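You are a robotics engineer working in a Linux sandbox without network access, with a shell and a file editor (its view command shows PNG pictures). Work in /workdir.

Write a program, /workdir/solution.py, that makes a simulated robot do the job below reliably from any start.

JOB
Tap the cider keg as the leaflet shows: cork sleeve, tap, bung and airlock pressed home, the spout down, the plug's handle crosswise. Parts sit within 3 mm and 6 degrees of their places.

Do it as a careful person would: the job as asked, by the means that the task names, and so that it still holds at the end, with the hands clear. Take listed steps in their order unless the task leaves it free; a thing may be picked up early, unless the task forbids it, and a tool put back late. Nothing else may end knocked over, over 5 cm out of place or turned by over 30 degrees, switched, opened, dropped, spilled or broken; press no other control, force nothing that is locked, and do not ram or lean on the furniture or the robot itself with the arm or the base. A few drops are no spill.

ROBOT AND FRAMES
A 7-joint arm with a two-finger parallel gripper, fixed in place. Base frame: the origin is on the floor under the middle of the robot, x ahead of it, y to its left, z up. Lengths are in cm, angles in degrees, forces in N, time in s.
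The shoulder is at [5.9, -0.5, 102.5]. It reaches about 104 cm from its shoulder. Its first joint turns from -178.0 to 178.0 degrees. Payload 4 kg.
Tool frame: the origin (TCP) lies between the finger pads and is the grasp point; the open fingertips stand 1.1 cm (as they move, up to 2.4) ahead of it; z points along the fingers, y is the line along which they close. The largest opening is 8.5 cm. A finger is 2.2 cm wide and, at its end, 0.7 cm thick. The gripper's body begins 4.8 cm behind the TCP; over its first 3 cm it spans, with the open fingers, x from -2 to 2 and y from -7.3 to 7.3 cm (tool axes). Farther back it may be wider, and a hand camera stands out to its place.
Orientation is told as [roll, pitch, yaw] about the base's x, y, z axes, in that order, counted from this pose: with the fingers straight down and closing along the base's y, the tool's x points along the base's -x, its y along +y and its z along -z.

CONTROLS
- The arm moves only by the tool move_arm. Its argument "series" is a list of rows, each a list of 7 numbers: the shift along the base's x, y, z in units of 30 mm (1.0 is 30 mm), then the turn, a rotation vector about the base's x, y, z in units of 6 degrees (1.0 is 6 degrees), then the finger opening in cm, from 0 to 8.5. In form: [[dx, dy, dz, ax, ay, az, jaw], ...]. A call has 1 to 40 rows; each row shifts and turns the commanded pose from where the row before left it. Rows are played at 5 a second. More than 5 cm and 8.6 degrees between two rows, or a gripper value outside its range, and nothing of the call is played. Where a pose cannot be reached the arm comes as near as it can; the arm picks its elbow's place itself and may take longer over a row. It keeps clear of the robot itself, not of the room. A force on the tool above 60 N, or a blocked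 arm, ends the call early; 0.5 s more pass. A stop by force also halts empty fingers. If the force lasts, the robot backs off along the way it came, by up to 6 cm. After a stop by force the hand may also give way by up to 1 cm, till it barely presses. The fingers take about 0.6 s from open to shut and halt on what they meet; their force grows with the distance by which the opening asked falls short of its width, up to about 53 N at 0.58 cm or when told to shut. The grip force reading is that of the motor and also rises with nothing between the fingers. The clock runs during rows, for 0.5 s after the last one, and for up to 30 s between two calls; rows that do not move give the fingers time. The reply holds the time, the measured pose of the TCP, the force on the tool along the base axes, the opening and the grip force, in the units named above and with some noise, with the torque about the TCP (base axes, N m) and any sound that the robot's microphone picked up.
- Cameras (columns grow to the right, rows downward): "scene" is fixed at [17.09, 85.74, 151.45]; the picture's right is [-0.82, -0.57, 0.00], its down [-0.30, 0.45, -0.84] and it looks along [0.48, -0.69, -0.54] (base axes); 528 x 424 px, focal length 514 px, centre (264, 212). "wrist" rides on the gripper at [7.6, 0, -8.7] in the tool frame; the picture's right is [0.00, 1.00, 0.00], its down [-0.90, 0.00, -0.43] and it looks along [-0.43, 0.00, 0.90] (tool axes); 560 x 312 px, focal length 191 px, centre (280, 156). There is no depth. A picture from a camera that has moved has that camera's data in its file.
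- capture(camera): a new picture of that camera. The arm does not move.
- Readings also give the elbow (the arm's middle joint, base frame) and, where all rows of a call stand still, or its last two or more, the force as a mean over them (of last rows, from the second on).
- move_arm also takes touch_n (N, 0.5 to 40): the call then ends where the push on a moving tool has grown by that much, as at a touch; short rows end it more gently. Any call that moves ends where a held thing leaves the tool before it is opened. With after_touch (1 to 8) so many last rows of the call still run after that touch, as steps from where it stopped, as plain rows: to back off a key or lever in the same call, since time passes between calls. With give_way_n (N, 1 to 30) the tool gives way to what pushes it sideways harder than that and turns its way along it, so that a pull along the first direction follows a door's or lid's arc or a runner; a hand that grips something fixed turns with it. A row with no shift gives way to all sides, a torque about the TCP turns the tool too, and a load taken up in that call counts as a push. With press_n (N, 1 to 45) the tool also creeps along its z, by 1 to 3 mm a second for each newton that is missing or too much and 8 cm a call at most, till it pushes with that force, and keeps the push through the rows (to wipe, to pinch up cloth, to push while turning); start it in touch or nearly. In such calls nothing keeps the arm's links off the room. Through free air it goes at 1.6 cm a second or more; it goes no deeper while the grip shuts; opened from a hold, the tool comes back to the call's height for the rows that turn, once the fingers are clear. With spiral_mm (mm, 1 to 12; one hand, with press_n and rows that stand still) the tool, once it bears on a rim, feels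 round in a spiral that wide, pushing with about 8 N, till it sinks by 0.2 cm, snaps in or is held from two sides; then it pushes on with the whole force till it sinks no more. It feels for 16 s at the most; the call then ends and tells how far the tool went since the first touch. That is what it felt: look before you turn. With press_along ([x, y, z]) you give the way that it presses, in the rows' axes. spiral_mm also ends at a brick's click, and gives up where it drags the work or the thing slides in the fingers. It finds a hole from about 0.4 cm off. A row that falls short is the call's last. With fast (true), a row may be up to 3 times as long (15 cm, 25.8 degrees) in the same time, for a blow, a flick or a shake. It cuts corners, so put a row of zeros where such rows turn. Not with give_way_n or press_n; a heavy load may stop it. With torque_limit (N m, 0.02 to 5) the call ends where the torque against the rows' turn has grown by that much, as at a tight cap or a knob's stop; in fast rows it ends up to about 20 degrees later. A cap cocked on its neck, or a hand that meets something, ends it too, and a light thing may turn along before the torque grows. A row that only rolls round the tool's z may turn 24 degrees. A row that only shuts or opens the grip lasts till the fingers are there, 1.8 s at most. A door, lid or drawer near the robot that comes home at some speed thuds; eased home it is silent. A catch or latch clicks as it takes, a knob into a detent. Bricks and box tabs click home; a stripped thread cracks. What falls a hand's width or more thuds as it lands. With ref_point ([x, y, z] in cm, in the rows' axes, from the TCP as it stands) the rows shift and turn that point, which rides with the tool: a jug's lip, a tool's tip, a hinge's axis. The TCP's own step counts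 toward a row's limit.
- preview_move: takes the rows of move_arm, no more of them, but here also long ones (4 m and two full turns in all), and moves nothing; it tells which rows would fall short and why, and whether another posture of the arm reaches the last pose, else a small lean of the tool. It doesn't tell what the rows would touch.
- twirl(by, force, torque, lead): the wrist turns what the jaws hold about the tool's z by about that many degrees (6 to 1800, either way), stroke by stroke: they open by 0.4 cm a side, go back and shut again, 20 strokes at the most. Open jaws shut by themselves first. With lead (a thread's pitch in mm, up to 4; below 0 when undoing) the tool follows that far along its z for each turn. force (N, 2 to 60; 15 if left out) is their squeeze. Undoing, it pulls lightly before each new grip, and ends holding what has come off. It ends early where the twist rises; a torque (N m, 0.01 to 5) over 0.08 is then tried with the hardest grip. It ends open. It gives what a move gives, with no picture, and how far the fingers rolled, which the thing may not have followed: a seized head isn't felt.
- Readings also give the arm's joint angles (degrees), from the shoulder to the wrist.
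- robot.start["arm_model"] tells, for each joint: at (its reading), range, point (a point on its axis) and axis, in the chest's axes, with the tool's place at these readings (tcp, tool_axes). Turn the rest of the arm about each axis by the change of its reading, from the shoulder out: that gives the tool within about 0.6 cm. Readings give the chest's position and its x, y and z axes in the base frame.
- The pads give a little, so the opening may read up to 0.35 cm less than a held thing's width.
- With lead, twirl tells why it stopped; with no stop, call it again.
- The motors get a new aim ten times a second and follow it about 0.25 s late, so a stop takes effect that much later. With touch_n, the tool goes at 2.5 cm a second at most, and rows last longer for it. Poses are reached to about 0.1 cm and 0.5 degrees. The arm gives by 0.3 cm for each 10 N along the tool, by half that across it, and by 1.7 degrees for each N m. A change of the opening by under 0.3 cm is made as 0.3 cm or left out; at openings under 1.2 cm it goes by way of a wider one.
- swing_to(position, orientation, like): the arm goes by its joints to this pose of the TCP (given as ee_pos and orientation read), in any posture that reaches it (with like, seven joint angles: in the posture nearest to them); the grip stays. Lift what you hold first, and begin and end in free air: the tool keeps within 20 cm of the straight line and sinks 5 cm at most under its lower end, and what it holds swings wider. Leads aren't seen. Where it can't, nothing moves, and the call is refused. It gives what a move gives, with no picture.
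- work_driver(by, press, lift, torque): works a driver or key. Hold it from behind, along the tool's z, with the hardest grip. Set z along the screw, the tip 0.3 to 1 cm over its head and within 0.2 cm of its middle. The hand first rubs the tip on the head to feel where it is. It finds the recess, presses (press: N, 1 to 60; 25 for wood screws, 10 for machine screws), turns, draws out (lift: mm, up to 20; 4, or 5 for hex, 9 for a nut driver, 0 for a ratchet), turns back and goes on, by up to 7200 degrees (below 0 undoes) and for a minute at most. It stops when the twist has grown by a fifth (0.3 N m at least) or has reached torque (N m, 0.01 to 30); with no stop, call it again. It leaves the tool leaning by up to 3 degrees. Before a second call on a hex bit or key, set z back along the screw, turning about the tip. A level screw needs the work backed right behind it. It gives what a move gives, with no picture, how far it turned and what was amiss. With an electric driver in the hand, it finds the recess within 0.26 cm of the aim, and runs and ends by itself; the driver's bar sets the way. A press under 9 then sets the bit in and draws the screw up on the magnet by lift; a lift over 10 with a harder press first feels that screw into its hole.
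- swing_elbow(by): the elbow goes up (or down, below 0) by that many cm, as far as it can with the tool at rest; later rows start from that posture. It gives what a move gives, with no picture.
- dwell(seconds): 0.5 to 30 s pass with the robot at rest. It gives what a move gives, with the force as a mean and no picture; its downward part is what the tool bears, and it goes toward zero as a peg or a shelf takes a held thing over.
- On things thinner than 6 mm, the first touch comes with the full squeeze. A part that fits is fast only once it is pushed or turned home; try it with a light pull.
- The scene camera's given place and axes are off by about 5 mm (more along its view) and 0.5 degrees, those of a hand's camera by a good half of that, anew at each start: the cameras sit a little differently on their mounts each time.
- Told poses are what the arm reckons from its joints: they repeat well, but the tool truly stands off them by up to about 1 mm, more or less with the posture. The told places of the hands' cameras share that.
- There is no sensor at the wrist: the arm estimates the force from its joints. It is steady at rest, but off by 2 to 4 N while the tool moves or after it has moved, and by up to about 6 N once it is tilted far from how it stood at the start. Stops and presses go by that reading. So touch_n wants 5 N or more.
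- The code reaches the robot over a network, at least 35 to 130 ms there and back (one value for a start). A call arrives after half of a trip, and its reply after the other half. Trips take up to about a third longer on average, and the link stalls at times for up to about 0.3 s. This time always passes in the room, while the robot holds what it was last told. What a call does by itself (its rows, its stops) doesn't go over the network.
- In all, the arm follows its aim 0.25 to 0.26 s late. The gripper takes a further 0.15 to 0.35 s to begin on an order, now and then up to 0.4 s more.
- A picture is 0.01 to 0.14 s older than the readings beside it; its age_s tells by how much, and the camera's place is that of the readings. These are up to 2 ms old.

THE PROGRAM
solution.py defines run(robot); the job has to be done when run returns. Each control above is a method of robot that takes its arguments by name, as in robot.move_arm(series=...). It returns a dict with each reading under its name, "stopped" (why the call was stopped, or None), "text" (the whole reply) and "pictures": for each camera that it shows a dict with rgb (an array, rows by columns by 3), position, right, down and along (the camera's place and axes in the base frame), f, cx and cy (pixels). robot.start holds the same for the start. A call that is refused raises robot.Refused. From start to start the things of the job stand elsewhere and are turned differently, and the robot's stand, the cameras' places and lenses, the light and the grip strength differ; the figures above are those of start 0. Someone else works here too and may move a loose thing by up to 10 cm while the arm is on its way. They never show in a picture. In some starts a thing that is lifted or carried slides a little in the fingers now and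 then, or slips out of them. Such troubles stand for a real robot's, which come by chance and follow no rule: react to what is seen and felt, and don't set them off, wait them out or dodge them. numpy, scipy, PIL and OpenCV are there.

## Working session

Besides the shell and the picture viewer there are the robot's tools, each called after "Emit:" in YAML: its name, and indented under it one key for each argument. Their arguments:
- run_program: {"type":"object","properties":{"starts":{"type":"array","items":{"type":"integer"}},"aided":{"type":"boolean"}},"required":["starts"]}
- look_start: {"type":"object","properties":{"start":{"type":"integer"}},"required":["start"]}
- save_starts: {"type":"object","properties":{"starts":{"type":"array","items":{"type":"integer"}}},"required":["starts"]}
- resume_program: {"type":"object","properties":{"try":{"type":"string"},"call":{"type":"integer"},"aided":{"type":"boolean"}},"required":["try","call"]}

Start 0 reads:
time_s: 0.0
ee_pos: [35.16, -13.39, 115.65]
orientation: [0.1, 0.0, -0.1]
wrist_force: [0.0, 0.0, 0.0]
wrist_torque: [0.0, 0.0, 0.0]
grip_width: 8.5
finger_force: 0.0
joint angles: [-12.3, 0.7, 13.0, 85.6, -0.3, 93.8, -154.8]
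elbow: [6.5, -0.7, 144.6]
chest position: [0.0, 0.01, 102.48]
chest axes: [[1.0, -0.0004, 0.0], [0.0004, 1.0, 0.0], [0.0, 0.0, 1.0]]
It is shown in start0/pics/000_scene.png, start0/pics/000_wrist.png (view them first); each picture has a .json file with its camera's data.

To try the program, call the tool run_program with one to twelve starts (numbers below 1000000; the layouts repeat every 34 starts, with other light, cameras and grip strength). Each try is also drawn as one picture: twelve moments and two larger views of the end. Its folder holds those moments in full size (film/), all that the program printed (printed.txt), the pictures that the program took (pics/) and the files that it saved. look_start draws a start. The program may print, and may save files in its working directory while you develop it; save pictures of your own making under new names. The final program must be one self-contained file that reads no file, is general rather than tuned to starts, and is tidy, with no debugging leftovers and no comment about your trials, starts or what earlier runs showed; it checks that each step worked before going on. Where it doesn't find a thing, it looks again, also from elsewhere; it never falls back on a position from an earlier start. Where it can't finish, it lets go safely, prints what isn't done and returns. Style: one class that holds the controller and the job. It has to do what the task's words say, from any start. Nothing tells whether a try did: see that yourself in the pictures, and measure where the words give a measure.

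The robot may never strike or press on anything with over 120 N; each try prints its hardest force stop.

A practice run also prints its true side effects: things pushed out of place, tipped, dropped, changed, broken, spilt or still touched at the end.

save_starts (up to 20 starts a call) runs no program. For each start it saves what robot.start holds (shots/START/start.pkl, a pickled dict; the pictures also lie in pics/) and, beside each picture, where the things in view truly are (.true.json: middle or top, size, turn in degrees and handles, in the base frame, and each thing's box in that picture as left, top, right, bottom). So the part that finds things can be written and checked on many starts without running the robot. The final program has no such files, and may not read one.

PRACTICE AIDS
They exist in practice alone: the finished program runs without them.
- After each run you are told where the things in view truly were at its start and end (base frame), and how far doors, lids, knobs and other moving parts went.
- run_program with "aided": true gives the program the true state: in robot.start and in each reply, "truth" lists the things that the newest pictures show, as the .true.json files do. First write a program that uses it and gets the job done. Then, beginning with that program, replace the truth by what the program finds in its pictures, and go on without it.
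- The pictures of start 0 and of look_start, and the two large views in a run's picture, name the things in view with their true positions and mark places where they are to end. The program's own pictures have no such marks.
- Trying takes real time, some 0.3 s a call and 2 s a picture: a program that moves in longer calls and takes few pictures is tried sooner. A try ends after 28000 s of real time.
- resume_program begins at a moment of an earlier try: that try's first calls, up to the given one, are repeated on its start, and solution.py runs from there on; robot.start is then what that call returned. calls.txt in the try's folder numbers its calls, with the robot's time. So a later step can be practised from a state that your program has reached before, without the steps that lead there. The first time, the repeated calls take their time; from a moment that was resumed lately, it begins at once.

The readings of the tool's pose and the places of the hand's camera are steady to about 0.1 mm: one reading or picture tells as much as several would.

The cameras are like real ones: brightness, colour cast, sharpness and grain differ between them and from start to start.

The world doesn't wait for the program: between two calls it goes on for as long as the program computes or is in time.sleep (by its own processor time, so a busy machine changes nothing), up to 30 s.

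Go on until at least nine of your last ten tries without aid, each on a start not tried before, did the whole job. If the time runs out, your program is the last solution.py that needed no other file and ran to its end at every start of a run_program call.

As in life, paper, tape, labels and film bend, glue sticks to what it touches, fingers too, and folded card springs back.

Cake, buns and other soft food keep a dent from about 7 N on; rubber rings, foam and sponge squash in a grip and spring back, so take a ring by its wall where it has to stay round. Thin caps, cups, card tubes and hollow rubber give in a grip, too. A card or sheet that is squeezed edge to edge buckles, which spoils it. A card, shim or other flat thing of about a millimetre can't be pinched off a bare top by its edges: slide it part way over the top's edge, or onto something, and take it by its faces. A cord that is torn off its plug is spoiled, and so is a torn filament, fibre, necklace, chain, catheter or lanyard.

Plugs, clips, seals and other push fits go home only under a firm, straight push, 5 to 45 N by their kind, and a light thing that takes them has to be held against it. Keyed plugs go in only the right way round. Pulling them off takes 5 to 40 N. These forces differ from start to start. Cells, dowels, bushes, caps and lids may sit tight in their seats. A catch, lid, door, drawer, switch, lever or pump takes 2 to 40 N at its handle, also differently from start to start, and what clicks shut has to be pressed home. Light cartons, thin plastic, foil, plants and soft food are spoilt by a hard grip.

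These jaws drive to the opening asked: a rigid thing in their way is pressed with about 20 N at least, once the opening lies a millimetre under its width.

```bash
cd /workdir; ls -laR . | head -50; cat start0/pics/*.json; nproc; python3 -c "import cv2,scipy,numpy;print(cv2.__version__,scipy.__version__,numpy.__version__)"
```

```text
.:
total 16
drwxr-xr-x  4 agent agent 4096 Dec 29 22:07 .
drwxr-xr-x 22 root  root  4096 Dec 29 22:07 ..
drwxr-xr-x  2 agent agent 4096 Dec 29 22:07 pics
drwxr-xr-x  3 agent agent 4096 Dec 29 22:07 start0

./pics:
total 8
drwxr-xr-x 2 agent agent 4096 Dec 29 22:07 .
drwxr-xr-x 4 agent agent 4096 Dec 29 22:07 ..

./start0:
total 12
drwxr-xr-x 3 agent agent 4096 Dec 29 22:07 .
drwxr-xr-x 4 agent agent 4096 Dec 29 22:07 ..
drwxr-xr-x 2 agent agent 4096 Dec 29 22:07 pics

./start0/pics:
total 780
drwxr-xr-x 2 agent agent   4096 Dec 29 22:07 .
drwxr-xr-x 3 agent agent   4096 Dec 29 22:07 ..
-rw-r--r-- 1 agent agent    194 Jan  1  1970 000_scene.json
-rw-r--r-- 1 agent agent 449170 Jan  1  1970 000_scene.png
-rw-r--r-- 1 agent agent    194 Jan  1  1970 000_wrist.json
-rw-r--r-- 1 agent agent 331491 Jan  1  1970 000_wrist.png
{"position": [17.09, 85.74, 151.45], "right": [-0.825, -0.5651, 0.0], "down": [-0.305, 0.4453, -0.8418], "along": [0.4757, -0.6945, -0.5398], "f": 513.5, "cx": 264.0, "cy": 212.0, "age_s": 0.09}{"position": [27.61, -13.32, 124.37], "right": [0.0018, 1.0, 0.0023], "down": [0.9032, -0.0026, 0.4292], "along": [0.4292, 0.0013, -0.9032], "f": 190.6, "cx": 280.0, "cy": 156.0, "age_s": 0.113}2
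4.12.0 1.16.1 2.3.5
```

View /workdir/start0/pics/000_scene.png

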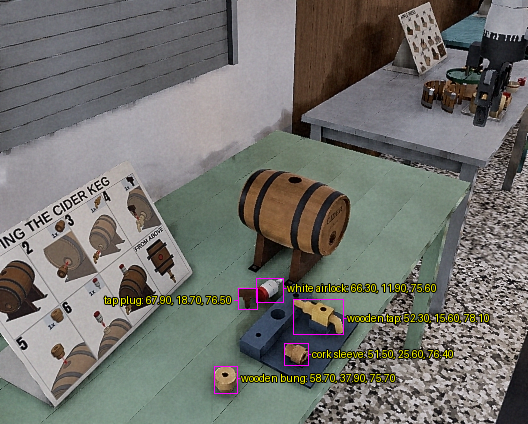

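View /workdir/start0/pics/000_wrist.png

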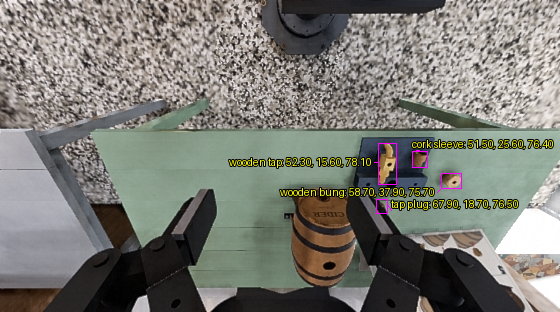

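Emit:
save_starts:
  starts: [0,1,2,3,4,5,6,7,8,9,10,11,12,13,14,15,16,17,18,19]

```text
shots/0: start.pkl, pics/000_scene.true.json, pics/000_wrist.true.json
shots/1: start.pkl, pics/000_scene.true.json, pics/000_wrist.true.json
shots/2: start.pkl, pics/000_scene.true.json, pics/000_wrist.true.json
shots/3: start.pkl, pics/000_scene.true.json, pics/000_wrist.true.json
shots/4: start.pkl, pics/000_scene.true.json, pics/000_wrist.true.json
shots/5: start.pkl, pics/000_scene.true.json, pics/000_wrist.true.json
shots/6: start.pkl, pics/000_scene.true.json, pics/000_wrist.true.json
shots/7: start.pkl, pics/000_scene.true.json, pics/000_wrist.true.json
shots/8: start.pkl, pics/000_scene.true.json, pics/000_wrist.true.json
shots/9: start.pkl, pics/000_scene.true.json, pics/000_wrist.true.json
shots/10: start.pkl, pics/000_scene.true.json, pics/000_wrist.true.json
shots/11: start.pkl, pics/000_scene.true.json, pics/000_wrist.true.json
shots/12: start.pkl, pics/000_scene.true.json, pics/000_wrist.true.json
shots/13: start.pkl, pics/000_scene.true.json, pics/000_wrist.true.json
shots/14: start.pkl, pics/000_scene.true.json, pics/000_wrist.true.json
shots/15: start.pkl, pics/000_scene.true.json, pics/000_wrist.true.json
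shots/16: start.pkl, pics/000_scene.true.json, pics/000_wrist.true.json
shots/17: start.pkl, pics/000_scene.true.json, pics/000_wrist.true.json
shots/18: start.pkl, pics/000_scene.true.json, pics/000_wrist.true.json
shots/19: start.pkl, pics/000_scene.true.json, pics/000_wrist.true.json
```

Emit:
look_start:
  start: 1

```text
time_s: 0.0
ee_pos: [36.87, 7.31, 119.86]
orientation: [0.0, 0.0, -0.1]
wrist_force: [0.0, 0.0, 0.0]
wrist_torque: [0.0, 0.0, 0.0]
grip_width: 8.52
finger_force: 0.1
joint angles: [119.7, -21.9, 73.9, 78.8, 22.0, 106.4, 139.5]
elbow: [14.42, -12.7, 141.7]
chest position: [-0.0, 0.0, 102.49]
chest axes: [[1.0, -0.0004, 0.0], [0.0004, 1.0, 0.0], [0.0, 0.0, 1.0]]
pictures: runs/002_start1/pics/000_scene.png, runs/002_start1/pics/000_wrist.png
```

```bash
cd /workdir; ls shots/0 shots/0/pics; cat shots/0/pics/*true.json; python3 -c "
import pickle
s=pickle.load(open('shots/0/start.pkl','rb'))
for k,v in s.items():
    if k!='pictures': print(k,v)
print(s['pictures']['scene'].keys())
"
python3 -c "
from PIL import Image
import glob
for n,rg in enumerate([range(0,6),range(6,12),range(12,18)]):
  W=Image.new('RGB',(528*3,424*2))
  for j,i in enumerate(rg):
    W.paste(Image.open(f'shots/{i}/pics/000_scene.png'),((j%3)*528,(j//3)*424))
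  W.save(f'pics/m{n}.png')
"
```

```text
shots/0:
pics
start.pkl

shots/0/pics:
000_scene.json
000_scene.png
000_scene.true.json
000_wrist.json
000_wrist.png
000_wrist.true.json
{"time_s": 0.0, "things": [{"name": "tap plug", "centre": [67.9, 18.7, 76.5], "size": [4.0, 1.9, 5.1], "yaw": 30.0, "tilt": 0, "foot_top_z": [74.0, 79.1], "box": [238, 288, 257, 309]}, {"name": "cork sleeve", "centre": [51.5, 25.6, 76.4], "size": [3.2, 3.2, 3.8], "yaw": -90.0, "tilt": 90, "foot_top_z": [74.8, 78.0], "box": [284, 343, 308, 365]}, {"name": "wooden tap", "centre": [52.3, 15.6, 78.1], "size": [2.6, 3.8, 11.2], "yaw": -90.0, "tilt": 90, "foot_top_z": [76.2, 80.0], "box": [293, 299, 343, 334]}, {"name": "wooden bung", "centre": [58.7, 37.9, 75.7], "size": [4.0, 4.0, 3.4], "yaw": -142.0, "tilt": 0, "foot_top_z": [74.0, 77.4], "box": [214, 366, 237, 393]}, {"name": "white airlock", "centre": [66.3, 11.9, 75.6], "size": [3.4, 3.4, 7.4], "yaw": -178.0, "tilt": 88, "foot_top_z": [73.4, 77.9], "box": [256, 278, 283, 302]}]}{"time_s": 0.0, "things": [{"name": "tap plug", "centre": [67.9, 18.7, 76.5], "size": [4.0, 1.9, 5.1], "yaw": 30.0, "tilt": 0, "foot_top_z": [74.0, 79.1], "box": [376, 199, 387, 213]}, {"name": "cork sleeve", "centre": [51.5, 25.6, 76.4], "size": [3.2, 3.2, 3.8], "yaw": -90.0, "tilt": 90, "foot_top_z": [74.8, 78.0], "box": [412, 151, 427, 167]}, {"name": "wooden tap", "centre": [52.3, 15.6, 78.1], "size": [2.6, 3.8, 11.2], "yaw": -90.0, "tilt": 90, "foot_top_z": [76.2, 80.0], "box": [378, 143, 396, 184]}, {"name": "wooden bung", "centre": [58.7, 37.9, 75.7], "size": [4.0, 4.0, 3.4], "yaw": -142.0, "tilt": 0, "foot_top_z": [74.0, 77.4], "box": [441, 173, 461, 188]}, {"name": "white airlock", "centre": [66.3, 11.9, 75.6], "size": [3.4, 3.4, 7.4], "yaw": -178.0, "tilt": 88,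 "foot_top_z": [73.4, 77.9]}]}stopped None
text time_s: 0.0
ee_pos: [35.16, -13.39, 115.65]
orientation: [0.1, 0.0, -0.1]
wrist_force: [0.0, 0.0, 0.0]
wrist_torque: [0.0, 0.0, 0.0]
grip_width: 8.5
finger_force: 0.0
joint angles: [-12.3, 0.7, 13.0, 85.6, -0.3, 93.8, -154.8]
elbow: [6.5, -0.7, 144.6]
chest position: [0.0, 0.01, 102.48]
chest axes: [[1.0, -0.0004, 0.0], [0.0004, 1.0, 0.0], [0.0, 0.0, 1.0]]
time_s 0.0
ee_pos [35.16, -13.39, 115.65]
orientation [0.1, 0.0, -0.1]
wrist_force [0.0, 0.0, 0.0]
wrist_torque [0.0, 0.0, 0.0]
grip_width 8.5
finger_force 0.0
joint angles [-12.3, 0.7, 13.0, 85.6, -0.3, 93.8, -154.8]
elbow [6.5, -0.7, 144.6]
chest position [0.0, 0.01, 102.48]
chest axes [[1.0, -0.0004, 0.0], [0.0004, 1.0, 0.0], [0.0, 0.0, 1.0]]
arm_model {'at': [-12.28, 0.67, 12.95, 85.61, -0.25, 93.78, -154.85], 'range': [[-175.0, 175.0], [-126.0, 126.0], [-175.0, 175.0], [2.0, 145.0], [-175.0, 175.0], [-117.0, 117.0], [-175.0, 175.0]], 'point': [[6.0, 0.0, -12.84], [5.89, -0.53, 0.0], [5.99, -1.2, 21.04], [6.51, -0.68, 42.07], [25.59, -8.96, 43.43], [35.16, -13.45, 44.12], [35.17, -13.4, 27.37]], 'axis': [[0.0, 0.0, 1.0], [0.2126, 0.9771, 0.0], [-0.0115, 0.0025, -0.9999], [0.4262, 0.9046, -0.0026], [-0.9028, 0.4252, -0.0651], [0.426, 0.9047, 0.0017], [-0.0001, -0.0019, 1.0]], 'slides': [False, False, False, False, False, False, False], 'tcp': [35.17, -13.38, 13.17], 'tool_axes': [[-1.0, 0.0011, -0.0001], [0.0011, 1.0, 0.0019], [0.0001, 0.0019, -1.0]]}
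dict_keys(['position', 'right', 'down', 'along', 'f', 'cx', 'cy', 'age_s', 'rgb'])
```

View /workdir/pics/m0.png

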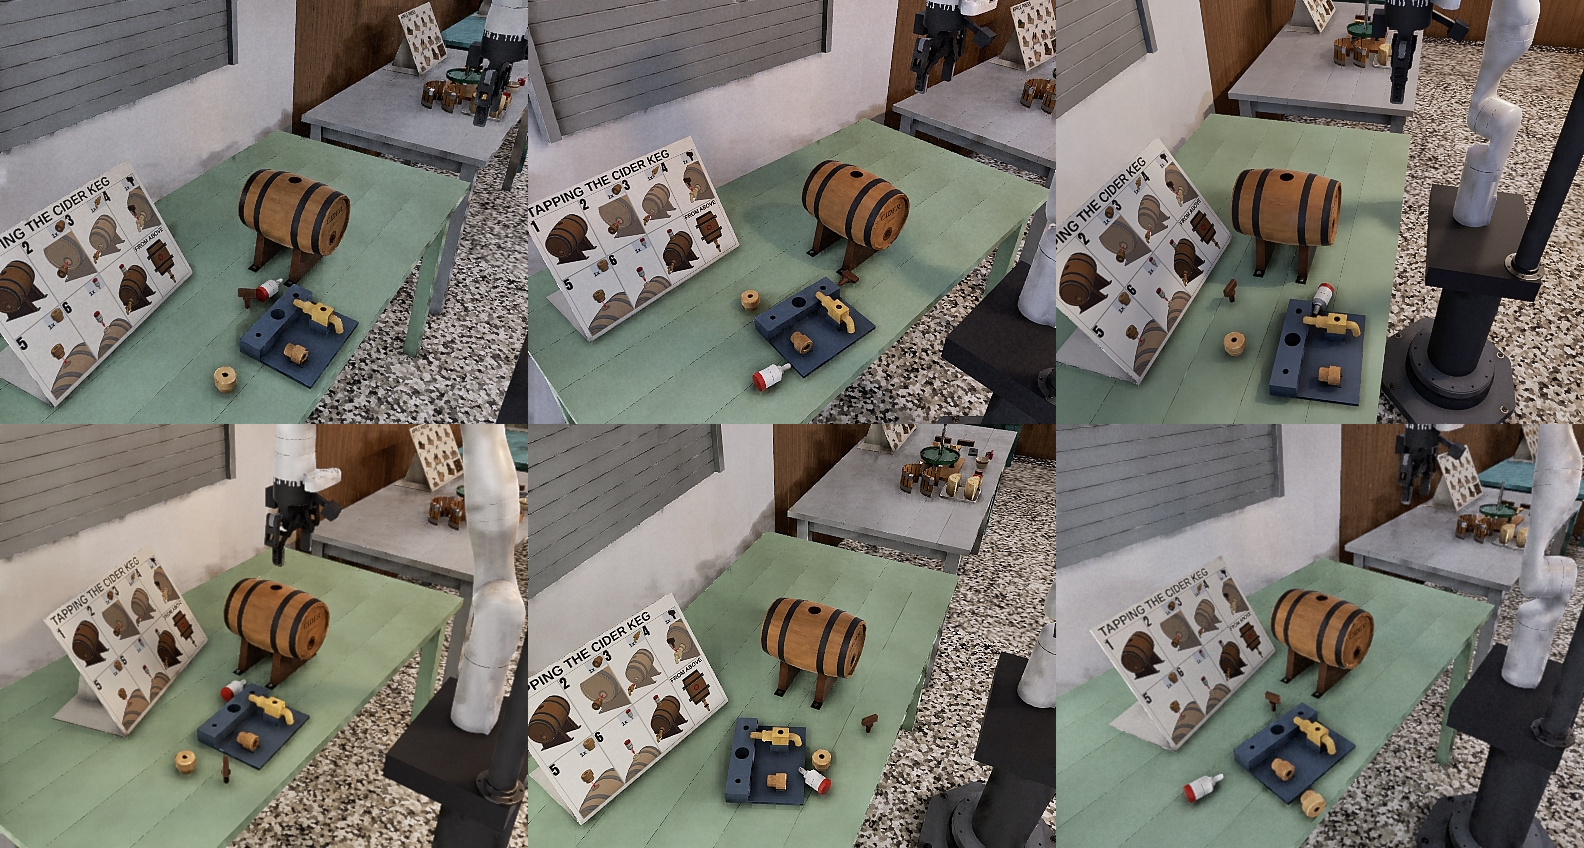

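View /workdir/pics/m1.png

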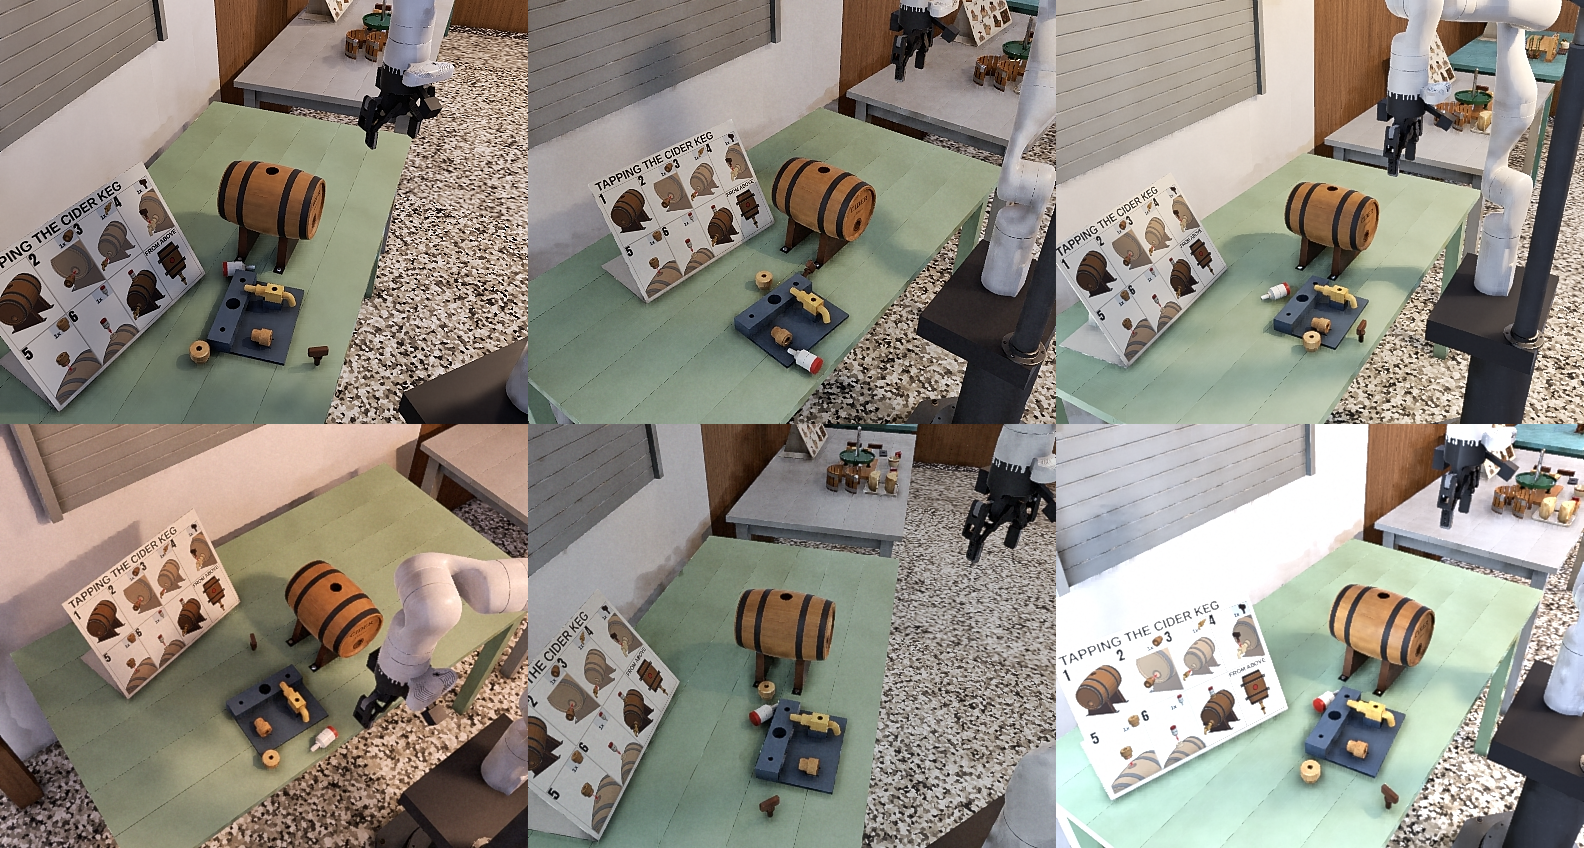

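View /workdir/pics/m2.png

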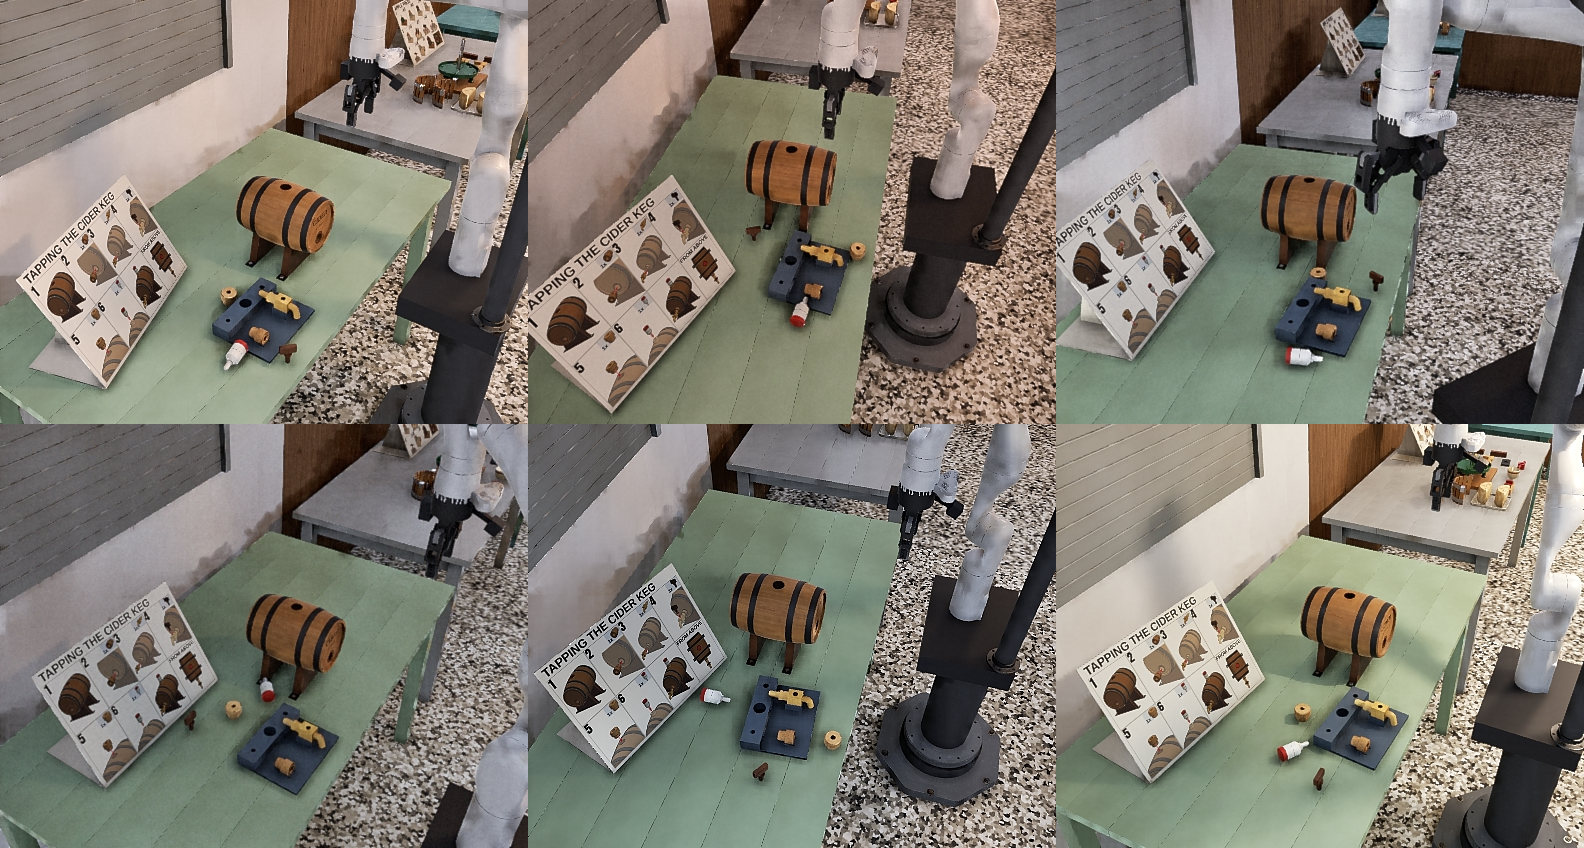

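Emit:
save_starts:
  starts: [20,21,22,23,24,25,26,27,28,29,30,31,32,33]

```text
shots/20: start.pkl, pics/000_scene.true.json, pics/000_wrist.true.json
shots/21: start.pkl, pics/000_scene.true.json, pics/000_wrist.true.json
shots/22: start.pkl, pics/000_scene.true.json, pics/000_wrist.true.json
shots/23: start.pkl, pics/000_scene.true.json, pics/000_wrist.true.json
shots/24: start.pkl, pics/000_scene.true.json, pics/000_wrist.true.json
shots/25: start.pkl, pics/000_scene.true.json, pics/000_wrist.true.json
shots/26: start.pkl, pics/000_scene.true.json, pics/000_wrist.true.json
shots/27: start.pkl, pics/000_scene.true.json, pics/000_wrist.true.json
shots/28: start.pkl, pics/000_scene.true.json, pics/000_wrist.true.json
shots/29: start.pkl, pics/000_scene.true.json, pics/000_wrist.true.json
shots/30: start.pkl, pics/000_scene.true.json, pics/000_wrist.true.json
shots/31: start.pkl, pics/000_scene.true.json, pics/000_wrist.true.json
shots/32: start.pkl, pics/000_scene.true.json, pics/000_wrist.true.json
shots/33: start.pkl, pics/000_scene.true.json, pics/000_wrist.true.json
```

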